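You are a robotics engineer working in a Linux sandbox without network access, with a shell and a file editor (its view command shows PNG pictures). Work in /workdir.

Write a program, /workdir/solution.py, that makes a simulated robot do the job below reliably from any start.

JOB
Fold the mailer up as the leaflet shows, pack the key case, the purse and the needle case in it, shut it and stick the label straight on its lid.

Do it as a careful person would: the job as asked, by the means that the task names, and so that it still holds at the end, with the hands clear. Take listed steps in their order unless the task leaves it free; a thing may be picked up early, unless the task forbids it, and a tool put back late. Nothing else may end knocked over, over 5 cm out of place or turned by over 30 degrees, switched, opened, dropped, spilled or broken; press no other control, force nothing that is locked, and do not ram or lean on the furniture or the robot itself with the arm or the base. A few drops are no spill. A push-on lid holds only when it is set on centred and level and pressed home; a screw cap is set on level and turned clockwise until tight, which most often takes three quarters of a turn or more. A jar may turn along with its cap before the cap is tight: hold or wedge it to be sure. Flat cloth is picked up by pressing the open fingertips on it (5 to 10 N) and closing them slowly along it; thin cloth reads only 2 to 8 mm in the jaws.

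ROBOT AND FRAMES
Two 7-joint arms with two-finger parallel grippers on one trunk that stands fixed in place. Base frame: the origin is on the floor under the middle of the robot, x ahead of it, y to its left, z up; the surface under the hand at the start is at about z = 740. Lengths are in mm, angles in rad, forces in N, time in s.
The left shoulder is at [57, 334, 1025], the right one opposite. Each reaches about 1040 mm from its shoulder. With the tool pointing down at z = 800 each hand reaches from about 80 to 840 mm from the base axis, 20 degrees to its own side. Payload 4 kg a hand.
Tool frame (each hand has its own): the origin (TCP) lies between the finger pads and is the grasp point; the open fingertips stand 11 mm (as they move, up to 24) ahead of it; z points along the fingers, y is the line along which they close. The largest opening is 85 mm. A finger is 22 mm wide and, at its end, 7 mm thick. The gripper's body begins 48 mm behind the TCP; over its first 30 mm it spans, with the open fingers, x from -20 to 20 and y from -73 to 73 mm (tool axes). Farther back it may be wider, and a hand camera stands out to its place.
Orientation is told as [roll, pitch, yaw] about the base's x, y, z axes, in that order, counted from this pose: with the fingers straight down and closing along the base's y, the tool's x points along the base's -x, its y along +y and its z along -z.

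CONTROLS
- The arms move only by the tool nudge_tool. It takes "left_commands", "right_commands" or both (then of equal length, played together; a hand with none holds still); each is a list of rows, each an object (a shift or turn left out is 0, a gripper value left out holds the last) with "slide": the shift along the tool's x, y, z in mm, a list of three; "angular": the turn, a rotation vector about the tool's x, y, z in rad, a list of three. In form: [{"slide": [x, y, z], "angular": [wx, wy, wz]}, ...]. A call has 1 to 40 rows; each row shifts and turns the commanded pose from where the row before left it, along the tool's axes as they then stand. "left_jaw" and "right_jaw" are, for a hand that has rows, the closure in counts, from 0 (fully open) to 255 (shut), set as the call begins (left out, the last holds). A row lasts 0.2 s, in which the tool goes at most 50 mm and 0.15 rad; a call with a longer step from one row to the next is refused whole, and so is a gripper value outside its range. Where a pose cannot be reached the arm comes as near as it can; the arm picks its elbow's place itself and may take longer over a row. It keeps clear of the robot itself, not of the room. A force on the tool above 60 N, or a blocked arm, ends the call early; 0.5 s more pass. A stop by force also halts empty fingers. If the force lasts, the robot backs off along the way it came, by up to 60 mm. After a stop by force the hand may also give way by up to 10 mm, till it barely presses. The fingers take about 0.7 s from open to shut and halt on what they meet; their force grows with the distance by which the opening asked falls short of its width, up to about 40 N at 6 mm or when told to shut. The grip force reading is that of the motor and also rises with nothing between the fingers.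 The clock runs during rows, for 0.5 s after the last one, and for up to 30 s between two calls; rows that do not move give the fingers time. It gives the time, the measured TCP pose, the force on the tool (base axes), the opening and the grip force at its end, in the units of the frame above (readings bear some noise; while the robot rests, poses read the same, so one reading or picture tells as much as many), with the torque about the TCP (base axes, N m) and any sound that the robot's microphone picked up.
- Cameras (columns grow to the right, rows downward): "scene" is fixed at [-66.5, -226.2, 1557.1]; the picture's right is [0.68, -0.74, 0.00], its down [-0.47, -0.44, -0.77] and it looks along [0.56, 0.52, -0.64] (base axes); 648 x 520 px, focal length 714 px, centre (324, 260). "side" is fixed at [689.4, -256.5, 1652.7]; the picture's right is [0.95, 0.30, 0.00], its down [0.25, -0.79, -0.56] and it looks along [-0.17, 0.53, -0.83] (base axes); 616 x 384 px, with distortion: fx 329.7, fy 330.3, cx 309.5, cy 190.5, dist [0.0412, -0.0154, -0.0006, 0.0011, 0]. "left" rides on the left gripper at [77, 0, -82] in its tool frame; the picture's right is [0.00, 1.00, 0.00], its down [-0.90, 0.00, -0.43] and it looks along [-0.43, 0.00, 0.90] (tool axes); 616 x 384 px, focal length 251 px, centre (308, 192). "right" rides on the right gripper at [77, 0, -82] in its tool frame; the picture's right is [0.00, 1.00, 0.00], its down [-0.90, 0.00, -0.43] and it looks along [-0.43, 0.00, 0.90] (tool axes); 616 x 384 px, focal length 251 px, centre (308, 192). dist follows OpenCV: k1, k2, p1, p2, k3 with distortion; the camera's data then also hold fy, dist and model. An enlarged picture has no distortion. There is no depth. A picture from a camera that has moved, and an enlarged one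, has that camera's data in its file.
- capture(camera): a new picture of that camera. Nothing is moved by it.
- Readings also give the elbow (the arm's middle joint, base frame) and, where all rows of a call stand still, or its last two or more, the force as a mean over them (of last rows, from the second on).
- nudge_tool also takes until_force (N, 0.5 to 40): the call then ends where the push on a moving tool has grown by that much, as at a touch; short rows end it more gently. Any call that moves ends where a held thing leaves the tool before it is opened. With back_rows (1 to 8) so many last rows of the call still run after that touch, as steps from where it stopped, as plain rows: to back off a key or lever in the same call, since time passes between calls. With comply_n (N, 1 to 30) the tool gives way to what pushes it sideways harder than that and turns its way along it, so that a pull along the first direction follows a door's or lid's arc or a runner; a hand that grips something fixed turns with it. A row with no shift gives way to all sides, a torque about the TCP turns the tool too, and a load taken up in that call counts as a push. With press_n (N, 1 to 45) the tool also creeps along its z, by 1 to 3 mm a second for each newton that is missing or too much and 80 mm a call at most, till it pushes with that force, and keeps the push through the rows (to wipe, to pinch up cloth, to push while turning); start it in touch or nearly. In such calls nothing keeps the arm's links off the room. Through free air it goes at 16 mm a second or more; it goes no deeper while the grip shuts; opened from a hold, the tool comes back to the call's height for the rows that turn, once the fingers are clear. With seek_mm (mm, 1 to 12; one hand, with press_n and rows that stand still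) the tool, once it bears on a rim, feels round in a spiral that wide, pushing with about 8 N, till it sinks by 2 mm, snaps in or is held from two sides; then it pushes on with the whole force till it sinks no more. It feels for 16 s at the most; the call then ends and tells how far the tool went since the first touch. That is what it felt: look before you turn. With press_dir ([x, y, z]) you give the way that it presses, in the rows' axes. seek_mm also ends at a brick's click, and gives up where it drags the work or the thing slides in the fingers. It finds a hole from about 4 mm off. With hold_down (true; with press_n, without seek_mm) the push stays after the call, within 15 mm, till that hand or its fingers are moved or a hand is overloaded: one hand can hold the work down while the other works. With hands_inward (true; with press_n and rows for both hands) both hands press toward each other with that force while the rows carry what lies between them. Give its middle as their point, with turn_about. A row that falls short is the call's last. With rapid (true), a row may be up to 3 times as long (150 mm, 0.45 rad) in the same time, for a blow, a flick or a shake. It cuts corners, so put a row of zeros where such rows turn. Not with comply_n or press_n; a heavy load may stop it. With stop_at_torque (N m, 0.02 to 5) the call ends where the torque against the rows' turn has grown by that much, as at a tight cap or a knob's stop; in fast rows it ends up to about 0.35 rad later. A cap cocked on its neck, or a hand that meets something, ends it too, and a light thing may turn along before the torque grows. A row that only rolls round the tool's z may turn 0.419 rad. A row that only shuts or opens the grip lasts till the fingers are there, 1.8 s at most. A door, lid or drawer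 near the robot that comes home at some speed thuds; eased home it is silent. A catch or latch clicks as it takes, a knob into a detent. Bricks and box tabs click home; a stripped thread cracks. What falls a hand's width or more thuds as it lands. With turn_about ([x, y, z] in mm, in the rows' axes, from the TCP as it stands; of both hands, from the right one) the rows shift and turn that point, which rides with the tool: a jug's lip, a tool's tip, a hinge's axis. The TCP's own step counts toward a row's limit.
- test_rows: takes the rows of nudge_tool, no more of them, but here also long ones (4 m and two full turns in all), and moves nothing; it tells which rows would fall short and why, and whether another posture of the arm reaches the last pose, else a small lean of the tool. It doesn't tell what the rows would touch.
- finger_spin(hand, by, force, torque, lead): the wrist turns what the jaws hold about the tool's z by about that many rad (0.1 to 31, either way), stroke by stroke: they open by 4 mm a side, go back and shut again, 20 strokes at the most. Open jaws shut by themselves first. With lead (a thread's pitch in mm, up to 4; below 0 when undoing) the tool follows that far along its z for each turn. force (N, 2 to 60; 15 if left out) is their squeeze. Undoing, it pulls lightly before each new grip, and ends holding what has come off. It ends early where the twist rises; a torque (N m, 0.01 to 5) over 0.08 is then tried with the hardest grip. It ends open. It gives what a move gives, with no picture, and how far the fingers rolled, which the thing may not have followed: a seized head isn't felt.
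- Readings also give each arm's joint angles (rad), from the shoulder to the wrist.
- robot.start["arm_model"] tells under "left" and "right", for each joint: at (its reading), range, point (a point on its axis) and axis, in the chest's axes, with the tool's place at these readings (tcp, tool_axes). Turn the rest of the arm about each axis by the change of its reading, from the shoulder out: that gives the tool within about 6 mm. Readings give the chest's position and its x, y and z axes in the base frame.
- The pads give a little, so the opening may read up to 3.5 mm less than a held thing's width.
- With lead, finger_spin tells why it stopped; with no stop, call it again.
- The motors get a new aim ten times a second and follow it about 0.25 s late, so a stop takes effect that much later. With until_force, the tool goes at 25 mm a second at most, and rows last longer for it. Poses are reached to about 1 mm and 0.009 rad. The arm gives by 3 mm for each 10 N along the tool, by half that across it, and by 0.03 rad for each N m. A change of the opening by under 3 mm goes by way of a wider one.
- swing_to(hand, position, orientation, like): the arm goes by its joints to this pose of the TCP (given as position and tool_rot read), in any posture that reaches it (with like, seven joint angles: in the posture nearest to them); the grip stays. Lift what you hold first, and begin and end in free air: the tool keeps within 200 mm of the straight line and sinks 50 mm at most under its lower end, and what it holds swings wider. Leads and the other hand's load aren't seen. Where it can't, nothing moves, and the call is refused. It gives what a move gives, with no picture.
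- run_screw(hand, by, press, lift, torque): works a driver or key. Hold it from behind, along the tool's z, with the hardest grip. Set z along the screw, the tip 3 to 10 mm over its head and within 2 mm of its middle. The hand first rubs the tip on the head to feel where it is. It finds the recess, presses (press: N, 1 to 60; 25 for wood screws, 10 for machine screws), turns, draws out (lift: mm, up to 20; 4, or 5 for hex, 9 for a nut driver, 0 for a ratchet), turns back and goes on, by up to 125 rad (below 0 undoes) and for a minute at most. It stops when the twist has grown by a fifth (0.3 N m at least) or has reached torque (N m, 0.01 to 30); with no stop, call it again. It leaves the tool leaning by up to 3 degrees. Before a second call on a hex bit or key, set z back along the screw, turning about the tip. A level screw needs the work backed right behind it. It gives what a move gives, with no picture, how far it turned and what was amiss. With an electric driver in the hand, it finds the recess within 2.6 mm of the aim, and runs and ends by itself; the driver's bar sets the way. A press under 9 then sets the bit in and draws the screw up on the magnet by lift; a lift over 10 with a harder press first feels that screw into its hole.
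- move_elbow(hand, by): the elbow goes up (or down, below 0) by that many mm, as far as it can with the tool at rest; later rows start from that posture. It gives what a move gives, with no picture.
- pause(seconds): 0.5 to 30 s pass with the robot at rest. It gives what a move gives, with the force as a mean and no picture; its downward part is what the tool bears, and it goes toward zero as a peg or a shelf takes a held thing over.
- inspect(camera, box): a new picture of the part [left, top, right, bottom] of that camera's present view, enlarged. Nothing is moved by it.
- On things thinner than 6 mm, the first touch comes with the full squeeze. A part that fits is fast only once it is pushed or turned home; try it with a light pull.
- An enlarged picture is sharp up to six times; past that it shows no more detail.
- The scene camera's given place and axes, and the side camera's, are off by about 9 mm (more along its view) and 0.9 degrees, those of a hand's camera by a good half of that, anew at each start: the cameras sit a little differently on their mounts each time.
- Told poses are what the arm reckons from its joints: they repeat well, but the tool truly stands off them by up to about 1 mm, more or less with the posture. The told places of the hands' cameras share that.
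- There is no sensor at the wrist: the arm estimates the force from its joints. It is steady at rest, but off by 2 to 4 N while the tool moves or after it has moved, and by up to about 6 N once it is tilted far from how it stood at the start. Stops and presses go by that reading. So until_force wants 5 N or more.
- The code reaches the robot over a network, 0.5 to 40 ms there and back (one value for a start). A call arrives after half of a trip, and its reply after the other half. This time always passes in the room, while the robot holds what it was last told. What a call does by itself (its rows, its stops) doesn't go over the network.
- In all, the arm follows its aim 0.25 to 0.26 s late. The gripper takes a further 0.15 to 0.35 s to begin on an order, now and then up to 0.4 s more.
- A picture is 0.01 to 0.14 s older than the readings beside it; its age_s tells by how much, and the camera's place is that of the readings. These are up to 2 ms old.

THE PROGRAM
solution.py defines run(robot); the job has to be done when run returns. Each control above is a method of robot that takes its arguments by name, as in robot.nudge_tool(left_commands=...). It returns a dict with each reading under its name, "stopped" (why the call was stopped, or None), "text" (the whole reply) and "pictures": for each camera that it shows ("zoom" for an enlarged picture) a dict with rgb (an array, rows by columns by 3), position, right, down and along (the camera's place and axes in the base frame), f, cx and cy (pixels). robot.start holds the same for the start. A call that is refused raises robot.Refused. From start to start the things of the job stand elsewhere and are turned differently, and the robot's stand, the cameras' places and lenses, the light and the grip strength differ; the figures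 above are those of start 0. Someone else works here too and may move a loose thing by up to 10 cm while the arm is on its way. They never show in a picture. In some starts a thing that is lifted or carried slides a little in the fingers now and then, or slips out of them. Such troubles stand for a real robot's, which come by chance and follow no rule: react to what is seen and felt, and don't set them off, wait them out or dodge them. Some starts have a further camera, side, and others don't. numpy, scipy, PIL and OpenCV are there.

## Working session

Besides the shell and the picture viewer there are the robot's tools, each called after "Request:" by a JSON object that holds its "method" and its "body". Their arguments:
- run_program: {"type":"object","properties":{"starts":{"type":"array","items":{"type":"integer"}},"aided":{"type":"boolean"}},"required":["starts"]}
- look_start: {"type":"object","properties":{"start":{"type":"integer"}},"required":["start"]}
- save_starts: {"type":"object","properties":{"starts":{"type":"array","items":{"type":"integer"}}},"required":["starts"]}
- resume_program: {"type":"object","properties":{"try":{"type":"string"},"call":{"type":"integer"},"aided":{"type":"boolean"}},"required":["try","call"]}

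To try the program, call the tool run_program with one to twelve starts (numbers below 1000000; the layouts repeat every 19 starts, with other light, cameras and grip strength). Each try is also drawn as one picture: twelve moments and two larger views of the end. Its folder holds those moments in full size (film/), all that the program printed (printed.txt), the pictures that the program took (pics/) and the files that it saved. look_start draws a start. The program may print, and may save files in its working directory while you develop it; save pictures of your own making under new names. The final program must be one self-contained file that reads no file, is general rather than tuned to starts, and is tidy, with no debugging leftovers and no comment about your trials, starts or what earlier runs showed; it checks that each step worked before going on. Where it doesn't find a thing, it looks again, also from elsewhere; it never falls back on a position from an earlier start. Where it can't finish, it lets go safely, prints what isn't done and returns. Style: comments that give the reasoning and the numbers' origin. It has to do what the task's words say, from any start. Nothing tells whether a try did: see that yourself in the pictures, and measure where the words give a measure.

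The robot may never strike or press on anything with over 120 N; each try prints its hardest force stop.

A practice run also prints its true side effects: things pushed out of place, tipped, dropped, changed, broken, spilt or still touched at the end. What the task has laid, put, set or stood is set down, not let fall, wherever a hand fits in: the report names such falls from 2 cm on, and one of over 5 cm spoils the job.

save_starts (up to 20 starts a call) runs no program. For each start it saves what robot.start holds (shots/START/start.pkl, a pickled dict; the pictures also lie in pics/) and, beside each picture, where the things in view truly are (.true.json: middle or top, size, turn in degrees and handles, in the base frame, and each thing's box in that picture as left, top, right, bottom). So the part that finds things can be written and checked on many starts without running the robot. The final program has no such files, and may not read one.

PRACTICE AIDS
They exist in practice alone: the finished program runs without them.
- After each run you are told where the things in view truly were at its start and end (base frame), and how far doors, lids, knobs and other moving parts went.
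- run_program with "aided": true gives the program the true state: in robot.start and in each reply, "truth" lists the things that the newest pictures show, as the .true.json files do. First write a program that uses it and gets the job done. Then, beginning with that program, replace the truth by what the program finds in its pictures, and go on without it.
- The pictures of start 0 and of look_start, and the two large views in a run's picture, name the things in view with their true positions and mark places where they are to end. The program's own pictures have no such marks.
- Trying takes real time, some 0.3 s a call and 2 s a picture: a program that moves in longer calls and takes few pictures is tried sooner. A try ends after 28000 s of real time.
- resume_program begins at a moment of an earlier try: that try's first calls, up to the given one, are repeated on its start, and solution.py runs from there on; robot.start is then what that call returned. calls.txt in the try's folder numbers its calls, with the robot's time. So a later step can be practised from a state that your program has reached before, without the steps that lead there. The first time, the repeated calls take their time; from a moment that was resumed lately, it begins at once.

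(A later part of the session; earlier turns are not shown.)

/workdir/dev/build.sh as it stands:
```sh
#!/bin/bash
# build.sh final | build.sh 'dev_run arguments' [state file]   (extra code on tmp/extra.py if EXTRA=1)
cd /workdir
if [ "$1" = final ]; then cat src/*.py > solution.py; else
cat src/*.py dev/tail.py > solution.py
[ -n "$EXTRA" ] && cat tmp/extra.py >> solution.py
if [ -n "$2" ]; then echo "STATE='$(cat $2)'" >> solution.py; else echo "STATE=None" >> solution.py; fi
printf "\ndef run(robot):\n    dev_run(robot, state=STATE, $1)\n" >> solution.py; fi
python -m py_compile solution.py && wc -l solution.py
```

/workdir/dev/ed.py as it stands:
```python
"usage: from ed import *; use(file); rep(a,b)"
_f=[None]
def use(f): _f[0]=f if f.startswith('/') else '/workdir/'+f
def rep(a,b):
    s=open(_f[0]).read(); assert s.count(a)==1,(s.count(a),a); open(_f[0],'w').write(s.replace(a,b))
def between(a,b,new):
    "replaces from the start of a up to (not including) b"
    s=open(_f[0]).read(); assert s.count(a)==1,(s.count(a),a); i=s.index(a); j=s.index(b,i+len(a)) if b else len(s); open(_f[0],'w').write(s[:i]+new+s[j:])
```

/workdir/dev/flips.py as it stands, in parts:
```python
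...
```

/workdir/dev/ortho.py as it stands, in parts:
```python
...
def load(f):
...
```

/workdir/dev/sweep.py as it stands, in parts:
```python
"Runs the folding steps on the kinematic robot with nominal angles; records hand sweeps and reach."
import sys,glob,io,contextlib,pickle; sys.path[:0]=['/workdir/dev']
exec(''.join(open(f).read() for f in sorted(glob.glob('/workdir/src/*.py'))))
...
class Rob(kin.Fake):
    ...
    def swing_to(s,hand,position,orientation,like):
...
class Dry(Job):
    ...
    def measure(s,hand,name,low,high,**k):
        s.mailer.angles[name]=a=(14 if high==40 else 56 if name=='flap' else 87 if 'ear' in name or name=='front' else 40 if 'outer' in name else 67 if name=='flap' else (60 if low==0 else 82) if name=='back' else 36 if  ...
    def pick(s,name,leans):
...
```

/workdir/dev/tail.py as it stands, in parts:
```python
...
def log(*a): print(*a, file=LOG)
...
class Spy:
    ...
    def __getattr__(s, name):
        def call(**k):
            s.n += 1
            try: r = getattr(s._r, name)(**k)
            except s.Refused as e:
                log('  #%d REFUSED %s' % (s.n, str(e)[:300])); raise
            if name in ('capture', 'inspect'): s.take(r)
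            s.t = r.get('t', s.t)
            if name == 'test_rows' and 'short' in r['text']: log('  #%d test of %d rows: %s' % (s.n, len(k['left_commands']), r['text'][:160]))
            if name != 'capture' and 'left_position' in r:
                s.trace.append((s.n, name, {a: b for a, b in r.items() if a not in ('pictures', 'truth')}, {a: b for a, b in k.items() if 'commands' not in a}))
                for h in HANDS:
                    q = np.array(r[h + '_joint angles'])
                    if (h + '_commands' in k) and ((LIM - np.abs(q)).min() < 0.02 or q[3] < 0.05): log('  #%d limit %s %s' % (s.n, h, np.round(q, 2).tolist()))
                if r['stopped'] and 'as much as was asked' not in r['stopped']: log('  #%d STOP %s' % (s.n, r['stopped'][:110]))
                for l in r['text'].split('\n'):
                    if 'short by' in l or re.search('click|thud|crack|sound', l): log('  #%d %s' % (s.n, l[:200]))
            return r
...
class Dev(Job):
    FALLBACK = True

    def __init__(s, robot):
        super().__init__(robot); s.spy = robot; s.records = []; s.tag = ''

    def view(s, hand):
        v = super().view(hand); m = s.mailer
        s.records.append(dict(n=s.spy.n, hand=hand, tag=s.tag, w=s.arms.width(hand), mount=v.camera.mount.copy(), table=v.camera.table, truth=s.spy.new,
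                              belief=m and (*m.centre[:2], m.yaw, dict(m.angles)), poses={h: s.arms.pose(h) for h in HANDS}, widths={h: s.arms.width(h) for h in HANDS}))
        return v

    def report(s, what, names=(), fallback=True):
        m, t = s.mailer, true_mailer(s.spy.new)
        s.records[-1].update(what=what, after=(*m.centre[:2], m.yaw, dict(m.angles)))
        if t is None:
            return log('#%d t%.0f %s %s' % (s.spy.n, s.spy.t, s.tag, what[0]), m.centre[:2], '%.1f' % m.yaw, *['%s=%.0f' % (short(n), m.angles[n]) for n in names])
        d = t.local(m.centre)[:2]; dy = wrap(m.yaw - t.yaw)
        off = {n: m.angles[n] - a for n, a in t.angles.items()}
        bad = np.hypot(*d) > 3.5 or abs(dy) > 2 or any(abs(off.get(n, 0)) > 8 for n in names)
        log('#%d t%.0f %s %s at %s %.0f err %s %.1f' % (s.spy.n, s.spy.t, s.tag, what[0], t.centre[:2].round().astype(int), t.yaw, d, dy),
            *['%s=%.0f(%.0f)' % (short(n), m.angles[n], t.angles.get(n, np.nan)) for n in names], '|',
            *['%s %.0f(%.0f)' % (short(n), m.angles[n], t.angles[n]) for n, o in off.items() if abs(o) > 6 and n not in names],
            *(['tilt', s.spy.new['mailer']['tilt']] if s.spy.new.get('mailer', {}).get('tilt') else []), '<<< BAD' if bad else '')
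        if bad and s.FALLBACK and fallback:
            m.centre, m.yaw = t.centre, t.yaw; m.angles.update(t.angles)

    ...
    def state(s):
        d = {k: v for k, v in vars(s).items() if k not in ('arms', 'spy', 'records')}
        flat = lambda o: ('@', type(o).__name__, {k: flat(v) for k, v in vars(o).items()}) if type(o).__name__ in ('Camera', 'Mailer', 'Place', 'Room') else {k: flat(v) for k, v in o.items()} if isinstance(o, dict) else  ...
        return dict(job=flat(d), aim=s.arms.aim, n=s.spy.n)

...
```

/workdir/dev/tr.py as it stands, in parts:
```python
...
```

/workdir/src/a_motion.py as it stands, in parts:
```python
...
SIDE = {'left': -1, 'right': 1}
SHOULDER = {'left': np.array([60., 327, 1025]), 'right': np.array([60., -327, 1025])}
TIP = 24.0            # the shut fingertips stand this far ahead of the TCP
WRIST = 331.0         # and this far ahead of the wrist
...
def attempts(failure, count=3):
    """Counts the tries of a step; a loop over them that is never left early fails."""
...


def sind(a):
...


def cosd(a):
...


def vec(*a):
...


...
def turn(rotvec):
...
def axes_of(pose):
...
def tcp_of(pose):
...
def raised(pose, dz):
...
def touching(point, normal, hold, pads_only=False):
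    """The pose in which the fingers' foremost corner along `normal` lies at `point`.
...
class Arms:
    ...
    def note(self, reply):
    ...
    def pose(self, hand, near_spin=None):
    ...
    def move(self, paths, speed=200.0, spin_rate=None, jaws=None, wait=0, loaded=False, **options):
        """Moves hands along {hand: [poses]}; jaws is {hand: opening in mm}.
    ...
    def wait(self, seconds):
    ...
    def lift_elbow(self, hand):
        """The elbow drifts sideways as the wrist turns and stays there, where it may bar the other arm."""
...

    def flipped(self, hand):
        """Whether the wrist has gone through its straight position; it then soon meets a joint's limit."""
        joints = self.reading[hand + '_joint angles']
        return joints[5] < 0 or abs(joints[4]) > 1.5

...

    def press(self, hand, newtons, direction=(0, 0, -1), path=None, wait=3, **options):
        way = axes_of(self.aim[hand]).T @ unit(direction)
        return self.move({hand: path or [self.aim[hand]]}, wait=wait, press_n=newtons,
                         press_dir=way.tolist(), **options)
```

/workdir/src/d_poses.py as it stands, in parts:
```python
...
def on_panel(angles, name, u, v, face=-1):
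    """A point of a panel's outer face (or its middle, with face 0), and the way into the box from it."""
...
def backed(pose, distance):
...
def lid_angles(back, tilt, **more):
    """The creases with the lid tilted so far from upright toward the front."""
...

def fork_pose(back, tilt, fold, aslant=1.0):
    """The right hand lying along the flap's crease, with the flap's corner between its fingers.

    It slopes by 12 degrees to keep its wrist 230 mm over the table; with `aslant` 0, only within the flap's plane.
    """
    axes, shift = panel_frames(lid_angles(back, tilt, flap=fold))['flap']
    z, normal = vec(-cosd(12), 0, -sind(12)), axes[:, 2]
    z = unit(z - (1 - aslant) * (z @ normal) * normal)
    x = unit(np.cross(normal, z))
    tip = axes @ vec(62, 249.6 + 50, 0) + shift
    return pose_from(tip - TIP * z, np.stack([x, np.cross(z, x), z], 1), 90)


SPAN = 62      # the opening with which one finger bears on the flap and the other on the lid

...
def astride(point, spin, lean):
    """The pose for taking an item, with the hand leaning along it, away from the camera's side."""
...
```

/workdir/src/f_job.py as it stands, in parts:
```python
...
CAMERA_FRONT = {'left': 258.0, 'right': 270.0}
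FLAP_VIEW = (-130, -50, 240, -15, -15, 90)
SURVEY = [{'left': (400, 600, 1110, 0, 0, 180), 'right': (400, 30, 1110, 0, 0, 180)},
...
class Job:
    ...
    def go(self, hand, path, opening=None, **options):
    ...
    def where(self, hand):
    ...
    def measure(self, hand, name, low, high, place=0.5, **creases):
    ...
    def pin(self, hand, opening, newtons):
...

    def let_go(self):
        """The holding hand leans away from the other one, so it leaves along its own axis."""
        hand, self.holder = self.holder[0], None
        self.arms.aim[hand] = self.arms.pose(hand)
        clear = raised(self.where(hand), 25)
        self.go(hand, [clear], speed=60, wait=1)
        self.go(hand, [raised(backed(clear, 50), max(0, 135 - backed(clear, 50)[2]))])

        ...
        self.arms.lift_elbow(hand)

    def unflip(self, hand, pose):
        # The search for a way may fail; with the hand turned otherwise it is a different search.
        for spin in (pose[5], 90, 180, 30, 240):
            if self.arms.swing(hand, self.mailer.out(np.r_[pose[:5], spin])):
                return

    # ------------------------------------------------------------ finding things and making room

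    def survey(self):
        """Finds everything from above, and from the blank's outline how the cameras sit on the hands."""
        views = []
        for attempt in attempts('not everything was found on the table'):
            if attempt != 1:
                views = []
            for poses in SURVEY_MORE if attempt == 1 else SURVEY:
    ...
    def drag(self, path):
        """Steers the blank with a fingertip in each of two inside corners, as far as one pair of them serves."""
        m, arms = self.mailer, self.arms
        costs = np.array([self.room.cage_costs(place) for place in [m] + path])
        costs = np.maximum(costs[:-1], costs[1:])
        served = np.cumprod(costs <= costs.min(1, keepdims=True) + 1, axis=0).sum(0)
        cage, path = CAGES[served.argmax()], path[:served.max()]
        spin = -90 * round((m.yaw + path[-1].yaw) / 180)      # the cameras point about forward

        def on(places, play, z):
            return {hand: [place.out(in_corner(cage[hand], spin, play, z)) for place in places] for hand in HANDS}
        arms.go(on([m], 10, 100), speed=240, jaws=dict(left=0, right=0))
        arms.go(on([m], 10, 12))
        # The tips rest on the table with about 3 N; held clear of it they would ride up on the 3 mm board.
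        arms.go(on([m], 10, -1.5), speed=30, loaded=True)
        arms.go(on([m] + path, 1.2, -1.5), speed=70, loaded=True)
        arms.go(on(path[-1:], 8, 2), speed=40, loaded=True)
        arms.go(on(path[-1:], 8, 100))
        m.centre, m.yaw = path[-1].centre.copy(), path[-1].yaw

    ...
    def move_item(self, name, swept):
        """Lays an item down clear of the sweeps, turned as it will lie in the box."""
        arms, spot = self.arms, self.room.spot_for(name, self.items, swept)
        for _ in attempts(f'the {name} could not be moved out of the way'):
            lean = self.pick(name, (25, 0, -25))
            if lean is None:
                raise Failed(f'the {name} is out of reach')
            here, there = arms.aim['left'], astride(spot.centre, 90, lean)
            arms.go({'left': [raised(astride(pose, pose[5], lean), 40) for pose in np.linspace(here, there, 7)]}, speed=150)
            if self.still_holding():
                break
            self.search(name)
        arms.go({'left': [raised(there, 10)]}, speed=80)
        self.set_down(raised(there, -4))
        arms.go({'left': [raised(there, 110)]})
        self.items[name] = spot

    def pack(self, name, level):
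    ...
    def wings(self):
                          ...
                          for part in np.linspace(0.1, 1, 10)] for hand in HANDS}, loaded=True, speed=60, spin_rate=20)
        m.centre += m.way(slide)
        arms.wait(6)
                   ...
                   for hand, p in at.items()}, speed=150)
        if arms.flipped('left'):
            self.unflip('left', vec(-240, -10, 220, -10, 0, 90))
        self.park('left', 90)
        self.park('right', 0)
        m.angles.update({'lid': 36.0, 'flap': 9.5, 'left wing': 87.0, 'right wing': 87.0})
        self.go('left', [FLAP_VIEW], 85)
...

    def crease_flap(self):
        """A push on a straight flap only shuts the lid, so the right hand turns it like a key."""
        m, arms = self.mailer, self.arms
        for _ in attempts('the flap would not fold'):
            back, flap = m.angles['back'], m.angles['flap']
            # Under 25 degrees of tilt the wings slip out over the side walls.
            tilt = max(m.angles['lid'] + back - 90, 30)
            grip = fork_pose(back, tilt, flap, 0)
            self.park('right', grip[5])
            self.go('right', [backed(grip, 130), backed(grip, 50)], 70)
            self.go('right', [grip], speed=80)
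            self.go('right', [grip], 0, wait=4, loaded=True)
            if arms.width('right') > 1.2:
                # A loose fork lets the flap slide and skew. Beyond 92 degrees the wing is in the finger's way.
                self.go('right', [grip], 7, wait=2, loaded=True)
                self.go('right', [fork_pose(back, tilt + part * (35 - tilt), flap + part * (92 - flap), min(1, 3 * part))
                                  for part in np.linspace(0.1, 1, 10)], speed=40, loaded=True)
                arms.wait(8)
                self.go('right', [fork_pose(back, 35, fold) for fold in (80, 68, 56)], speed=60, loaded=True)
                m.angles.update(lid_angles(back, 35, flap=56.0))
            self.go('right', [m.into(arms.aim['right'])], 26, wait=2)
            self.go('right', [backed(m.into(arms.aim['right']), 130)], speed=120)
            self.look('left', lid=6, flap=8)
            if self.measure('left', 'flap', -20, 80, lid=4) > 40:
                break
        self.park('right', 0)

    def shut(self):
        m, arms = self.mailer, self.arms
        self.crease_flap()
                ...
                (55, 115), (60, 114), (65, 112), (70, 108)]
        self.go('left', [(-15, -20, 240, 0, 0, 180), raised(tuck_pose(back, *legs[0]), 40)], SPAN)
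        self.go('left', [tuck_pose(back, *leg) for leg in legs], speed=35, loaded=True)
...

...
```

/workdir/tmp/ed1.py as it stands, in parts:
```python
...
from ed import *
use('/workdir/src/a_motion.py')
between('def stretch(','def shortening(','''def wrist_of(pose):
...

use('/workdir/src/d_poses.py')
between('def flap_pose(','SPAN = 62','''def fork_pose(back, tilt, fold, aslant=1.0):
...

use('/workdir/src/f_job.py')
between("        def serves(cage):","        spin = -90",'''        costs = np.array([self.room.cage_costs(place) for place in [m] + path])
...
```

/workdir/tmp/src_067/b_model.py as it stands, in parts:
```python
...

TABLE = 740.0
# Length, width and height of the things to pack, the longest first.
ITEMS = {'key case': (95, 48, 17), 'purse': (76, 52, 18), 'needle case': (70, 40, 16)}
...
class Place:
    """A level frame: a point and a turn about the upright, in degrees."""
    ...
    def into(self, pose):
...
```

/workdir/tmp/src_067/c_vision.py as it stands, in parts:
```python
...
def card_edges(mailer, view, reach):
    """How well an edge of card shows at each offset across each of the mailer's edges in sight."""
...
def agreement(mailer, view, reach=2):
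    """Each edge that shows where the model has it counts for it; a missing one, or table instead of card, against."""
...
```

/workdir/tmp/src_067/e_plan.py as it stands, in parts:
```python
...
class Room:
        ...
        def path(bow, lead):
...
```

```bash
cd /workdir && grep -n "lw \|rw " runs/068_start*/log.txt | cut -c1-170 | head; sed -n '/== back_wall/,/== side_walls/p' runs/068_start48/log.txt | cut -c1-170; python dev/tr.py runs/068_start48 120 127 l j| cut -c1-200 | sed 's/ T\[[^]]*\]//; s/  */ /g'
```

```text
runs/068_start48/log.txt:25:#136 t302 ear_left_back measure at [467 304] -88 err [15.6 -5.5] -7.0 lbe=83(92) back=88(84) | lw 0(55) rbe 0(-9) <<< BAD
runs/068_start48/log.txt:45:#274 t594 pack_all look at [508 265] -92 err [21.   1.7] 0.4 back=83(nan) lid=12(9) | lw 51(65) <<< BAD
runs/068_start48/log.txt:47:#292 t629 pack_all look at [510 169] -104 err [-92.7 -25.1] 12.3 back=83(nan) | lw 65(85) <<< BAD
== back_wall #67 t126 real 279
#74 t137 raise_lid look at [461 282] -95 err [-1.2  2.4] 0.5 | 
#82 t151 raise_lid measure at [461 283] -95 err [-1.   2.3] 0.5 flap=18(16) | 
#103 t207 raise_lid measure at [464 283] -96 err [-2.1  0.3] 0.4 back=51(49) lid=5(11) flap=16(5) | <<< BAD
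#117 t240 back_wall measure at [463 284] -95 err [-1.7 -0.8] -0.2 back=87(87) lid=10(10) flap=5(5) | rbe 0(-9) 
  #120 limit left [-0.58, 1.09, -1.42, 0.72, -2.01, -1.83, 3.07]
== ears #120 t246 real 589
#136 t302 ear_left_back measure at [467 304] -88 err [15.6 -5.5] -7.0 lbe=83(92) back=88(84) | lw 0(55) rbe 0(-9) <<< BAD
#142 t321 ear_left_front measure at [468 305] -88 err [-1.4 -0.1] -0.1 lfe=82(88) front=81(79) | 
#159 t366 ear_right_back measure at [468 302] -89 err [-3.1  0.9] 0.1 rbe=69(89) back=79(79) | <<< BAD
#165 t384 ear_right_front measure at [468 302] -89 err [0.8 0.5] 0.1 rfe=94(88) front=80(80) | 
== side_walls #171 t395 real 936
#120 t245.8 nudge {} | l p[ 661.5 488.8 1002.4] r[ 0.5 0.1 174.9] F[-2. 1.3 0.5] w0.0 q[-0.58, 1.09, -1.42, 0.72, -2.01, -1.83, 3.07] 
#121 t247.6 nudge {} | l p[472.9 528.3 931.8] r[ 9.8 0.1 175. ] F[-0.8 0.8 2.2] w0.0 q[-1.21, 1.13, -1.63, 1.52, -2.17, -1.6, 2.88] 
#122 t249.0 nudge {} | l p[ 476.1 530.7 1084.7] r[ 10.3 0.1 175. ] F[0.2 0.8 0.6] w0.0 q[-1.13, 0.94, -1.71, 1.16, -2.31, -1.89, 2.99] 
#123 t269.4 swing {'hand': 'left'} | l p[ 475. 528.6 1083.9] r[ -9.7 -2.2 -16.9] F[-1.4 1.7 0.7] w0.0 q[-0.7, 0.44, -0.26, 1.19, -0.04, 1.6, -2.38] 
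#124 t270.7 nudge {} | l p[473.4 529.6 932.9] r[-10.1 -2. -17. ] F[-0.8 1.7 1.2] w0.0 q[-0.68, 0.55, -0.21, 1.53, -0.04, 1.18, -2.33] 
#125 t272.2 nudge {} | l p[473.6 529.7 933.5] r[ -9.9 -2. -17. ] F[0.2 2.6 1.1] w0.0 q[-0.68, 0.55, -0.21, 1.53, -0.04, 1.18, -2.33] 
#126 t275.6 nudge {} | l p[473.6 529.8 933.4] r[ -9.9 -2. -17. ] F[-0.8 1.4 2.1] w0.0 q[-0.68, 0.55, -0.21, 1.53, -0.04, 1.18, -2.33] 
#127 t278.1 move_ {'hand': 'right', 'by': 300} | l p[473.6 529.9 933.4] r[ -9.9 -2. -17. ] F[-0.8 0.4 1.9] w0.0 q[-0.68, 0.55, -0.21, 1.53, -0.04, 1.18, -2.33] 
```

```bash
cd /workdir && cp -r src tmp/src_068
cat > tmp/e1.py <<'E'
import sys; sys.path.insert(0,'/workdir/dev')
from ed import *
use('src/a_motion.py')
between("    def flipped(self","    def press(self",'''    def unflip(self, hand):
        """A wrist that has gone through its straight position soon meets a joint's limit; this turns it back.

        It is done high up, with the hand nearly along the forearm, where the swing hardly moves it.
        """
        joints, here, s = self.reading[hand + '_joint angles'], self.aim[hand], SIDE[hand]
        if joints[5] > 0 and abs(joints[4]) < 1.5:
            return
        bearing = {'left': 20, 'right': 35}[hand]
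        ahead = vec(cosd(bearing), sind(bearing))
        high = np.r_[SHOULDER[hand][:2] + 630 * ahead, TABLE + 445, -55 * ahead, bearing]
        over = raised(here, max(0, TABLE + 300 - here[2]))
        self.move({hand: [over, np.r_[high[:5], here[5]]]}, speed=240)
        angles = Rotation.from_matrix(axes_of(high) @ np.diag([-1., 1, -1])).as_euler('xyz')
        self.note(self.robot.swing_to(hand=hand, position=tcp_of(high).tolist(), orientation=angles.tolist(),
                                      like=[s * float(np.radians(bearing)), 0.2, 0, 1.6, 0, 0.4, 0]))
        self.aim[hand] = self.pose(hand, bearing)
        self.go({hand: [over]}, speed=240)

''')
rep("TIP = 24.0 ","TABLE = 740.0\nTIP = 24.0 ")
use('src/b_model.py')
rep("TABLE = 740.0\n","")
use('src/d_poses.py')
between("def fork_pose(","SPAN = 62","")
use('src/f_job.py')
between("    def let_go(self","    # ------------------------------------------------------------ finding things",'''    def let_go(self, way_out=None):
        """The holding hand leans away from the other one, so it leaves along its own axis."""
        hand, self.holder = self.holder[0], None
        self.arms.aim[hand] = self.arms.pose(hand)
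        clear = raised(self.where(hand), 25)
        way_out = way_out or [clear, raised(backed(clear, 50), max(0, 135 - backed(clear, 50)[2]))]
        self.go(hand, way_out[:1], speed=60, wait=1)
        self.go(hand, way_out[1:])

    def park(self, hand, spin=None):
        """Takes a hand out to its own side, where it is free to turn."""
        here = self.mailer.into(self.arms.aim[hand])
        place = vec(SIDE[hand] * 240, -10, 170, SIDE[hand] * 10, 0, here[5])
        self.go(hand, [raised(here, max(0, 130 - here[2])), place], speed=240)
        self.arms.unflip(hand)
        self.go(hand, [np.r_[place[:5], here[5] if spin is None else spin]], speed=240)
        self.arms.lift_elbow(hand)

''')
rep("""        if arms.flipped('left'):
            self.unflip('left', vec(-240, -10, 220, -10, 0, 90))
        self.park('left', 90)
        self.park('right', 0)
""","""        self.park('left', FLAP_VIEW[5])
        self.park('right', 180)
""")
rep("""            arms.go({'left': [raised(astride(pose, pose[5], lean), 40) for pose in np.linspace(here, there, 7)]}, speed=150)
""","""            # It turns upright: a leaning hand would circle round the forearm's line and flip the wrist.
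            arms.go({'left': [raised(astride(pose, pose[5], 0), 50) for pose in (here, there)] + [raised(there, 40)]}, speed=150)
""")
rep("""        arms.go({'left': [raised(there, 110)]})
        self.items[name] = spot
""","""        arms.go({'left': [raised(there, 60), raised(astride(there, 90, 0), 130)]})
        arms.unflip('left')
        self.items[name] = spot
""")
rep("""        def on(places, play, z):""","""        # Play and the arms' give swallow the last 3 mm, measured at the fingers.
        before, last = ([m] + path)[-2:]
        more = 3 / max(3, np.linalg.norm(last.centre - before.centre) + 3 * abs(last.yaw - before.yaw))
        beyond = Place(*(last.centre + more * (last.centre - before.centre))[:2], last.yaw + more * (last.yaw - before.yaw))

        def on(places, play, z):""")
rep("""on([m] + path, 1.2, -1.5)""","on([m] + path + [beyond], 1.2, -1.5)")
between("    def crease_flap(self","    def shut(self",'''    def crease_flap(self):
        """A push on the straight flap would only shut the lid, so a finger laid over the wall stops the right wing."""
        m = self.mailer
        stop = vec(75, -46, 77, 52, 0, 180)      # the wing meets it with the lid tilted by 39 degrees
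        way_in = [stop + vec(u, v, z, 0, 0, 0) for u, v, z in ((60, -50, 70), (0, -35, 35), (0, -10, 8), (0, 0, 2))]

        def push(fold, tilt=39):
            return touching(*on_panel(lid_angles(m.angles['back'], tilt, flap=fold), 'flap', -20, 249.6 + 42), (0, 0, 90))
        for _ in attempts('the flap would not fold'):
            self.go('right', way_in[:2], 0)
            self.go('right', way_in[2:], speed=60)
            self.pin('right', 0, 16)
            start = min(m.angles['flap'], 30)
            self.go('left', [(-160, -10, 270, 0, 0, 90), raised(push(start, 25), 45), raised(push(start, 25), 5)], 0)
            self.go('left', [push(start, 33)] + [push(fold) for fold in np.linspace(start, 118, 12)], speed=50, loaded=True)
            self.arms.wait(8)
            self.go('left', [push(fold) for fold in (100, 85, 70, 55)] + [push(45, 28)], speed=70)
            self.go('left', [raised(push(45, 28), 45), (-160, -10, 240, 0, 0, 90), FLAP_VIEW], 85)
            self.let_go(way_in[-2::-1])
            m.angles['flap'] = 65.0
            if self.measure('left', 'flap', -20, 90, place=2, lid=5) > 48:
                break
        self.park('right', 0)

''')
rep("FLAP_VIEW = (-130, -50, 240, -15, -15, 90)","FLAP_VIEW = (-170, -20, 160, -30, 0, 180)")
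rep("""        self.go('left', [(-15, -20, 240, 0, 0, 180), raised""","""        self.go('left', [(-160, -20, 240, -10, 0, 180), (-15, -20, 240, 0, 0, 180), raised""")
E
python tmp/e1.py; python - <<'E'
import pickle,numpy as np,glob
for f in sorted(glob.glob('/workdir/runs/068_start2*/trace.pkl')):
    for n,name,r,k in pickle.load(open(f,'rb'))[:9]:
        print(n,name,r['left_position'],r['left_tool_rot'],r['left_joint angles'],r['right_position'],r['right_joint angles'])
E
sed -i 's/(0,-20,1110/&/' dev/sweep.py; sed -i "s/56 if name=='flap'/65 if name=='flap'/" dev/sweep.py; python dev/sweep.py 3 17 0 | cut -c1-400; python dev/sweep.py 453,285,-94 | cut -c1-600
```

```text
1 nudge_tool [399.6, 600.1, 1134.5] [-0.002, 0.0, 0.0] [-0.508, 0.288, 0.246, 1.236, -0.07, 1.625, -2.402] [399.7, 30.1, 1134.4] [0.841, 0.452, 0.054, 0.988, -0.023, 1.705, 2.346]
2 pause [399.7, 599.9, 1134.0] [-0.004, 0.002, 0.0] [-0.508, 0.29, 0.246, 1.236, -0.072, 1.627, -2.402] [399.6, 30.4, 1134.1] [0.841, 0.454, 0.054, 0.988, -0.023, 1.705, 2.346]
4 pause [399.7, 599.9, 1134.0] [-0.004, 0.002, 0.0] [-0.508, 0.29, 0.246, 1.236, -0.072, 1.627, -2.402] [399.6, 30.4, 1134.2] [0.841, 0.454, 0.054, 0.988, -0.023, 1.705, 2.346]
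6 nudge_tool [550.1, 520.1, 1131.2] [-0.002, 0.431, -3.142] [-0.726, 0.244, -0.318, 1.408, -0.11, 1.11, 0.461] [549.2, -18.8, 1131.9] [1.183, 0.449, 0.801, 1.206, -0.117, 1.216, -0.48]
7 pause [550.3, 519.9, 1131.6] [0.0, 0.431, -3.138] [-0.726, 0.243, -0.318, 1.408, -0.112, 1.108, 0.459] [549.5, -19.7, 1131.9] [1.18, 0.447, 0.799, 1.208, -0.12, 1.216, -0.476]
9 move_elbow [550.3, 519.9, 1131.6] [0.0, 0.431, -3.138] [-0.726, 0.243, -0.318, 1.408, -0.112, 1.108, 0.459] [549.6, -19.7, 1131.6] [1.08, 0.417, 0.614, 1.204, -0.012, 1.211, -0.55]
10 pause [550.3, 520.0, 1131.6] [0.0, 0.431, -3.138] [-0.726, 0.243, -0.318, 1.408, -0.112, 1.108, 0.459] [549.6, -19.6, 1131.4] [1.08, 0.419, 0.614, 1.204, -0.014, 1.211, -0.55]
12 nudge_tool [525.1, 263.5, 1031.6] [0.0, 0.433, -3.138] [-0.183, 0.157, -0.433, 1.85, 0.243, 0.74, -0.38] [449.8, -59.9, 1034.3] [0.932, 0.428, 0.513, 1.395, -0.209, 1.372, -0.417]
13 pause [525.0, 263.5, 1031.5] [0.0, 0.431, -3.138] [-0.183, 0.157, -0.433, 1.85, 0.243, 0.74, -0.38] [449.8, -59.9, 1034.4] [0.932, 0.428, 0.513, 1.395, -0.209, 1.372, -0.417]
3 feeder {'true_wall_back': 6} over {'side_wall_leftl': 120}
3 t608 
17 feeder {'true_wall_back': 3} over {}
17 t610 
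0 feeder {} over {'side_wall_rightr': 137, 'peelr': 111}
0 t600 
{'front_wall': 21, 'raise_lid': 17, 'back_wall': 79, 'ears': 211, 'ear_left_back': 74, 'ear_left_front': 94, 'ear_right_back': 79, 'ear_right_front': 91, 'true_wall_front': 117, 'true_wall_back': 122, 'side_wall_right': 40, 'lock_right': 49, 'side_walls': 57, 'slide': 237, 'side_wall_left': 40, 'lock_left': 48, 'pack_all': 146, 'wings': 34, 'shut': 57, 'label_lid': 23}
453,285,-94 t576 
```

```bash
cd /workdir && cat > tmp/e1.py <<'E'
import sys; sys.path.insert(0,'/workdir/dev')
from ed import *
use('src/a_motion.py')
rep("self.go({hand: [over]}, speed=240)\n\n    def press","self.go({hand: [np.r_[over[:5], bearing]]}, speed=240)\n\n    def press")
use('dev/tail.py')
rep("FALLBACK = True","FALLBACK = False")
rep("bad = np.hypot(*d) > 3.5 or","bad = np.hypot(*d) > 5 or")
rep("        v = super().view(hand); m = s.mailer","        v = s.last = super().view(hand); m = s.mailer")
rep("""'<<< BAD' if bad else '')""","""'q%.2f' % (agreement(m, s.last) / max(1, card_edges(m, s.last, 2)[4].all(1).sum())), '<<< BAD' if bad else '')""")
rep("('arms', 'spy', 'records')","('arms', 'spy', 'records', 'last')")
rep("            if name != 'capture' and 'left_position' in r:","            if name == 'swing_to': log('  #%d swing %s %.0f s from %s to %s' % (s.n, k['hand'], r['t'] - s.trace[-1][2]['t'], np.round(s.trace[-1][2][k['hand'] + '_joint angles'], 1).tolist(), np.round(r[k['hand'] + '_joint angles'], 1).tolist()))\n            if name != 'capture' and 'left_position' in r:")
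E
python tmp/e1.py; dev/build.sh ""
```

```text
1895 solution.py
```

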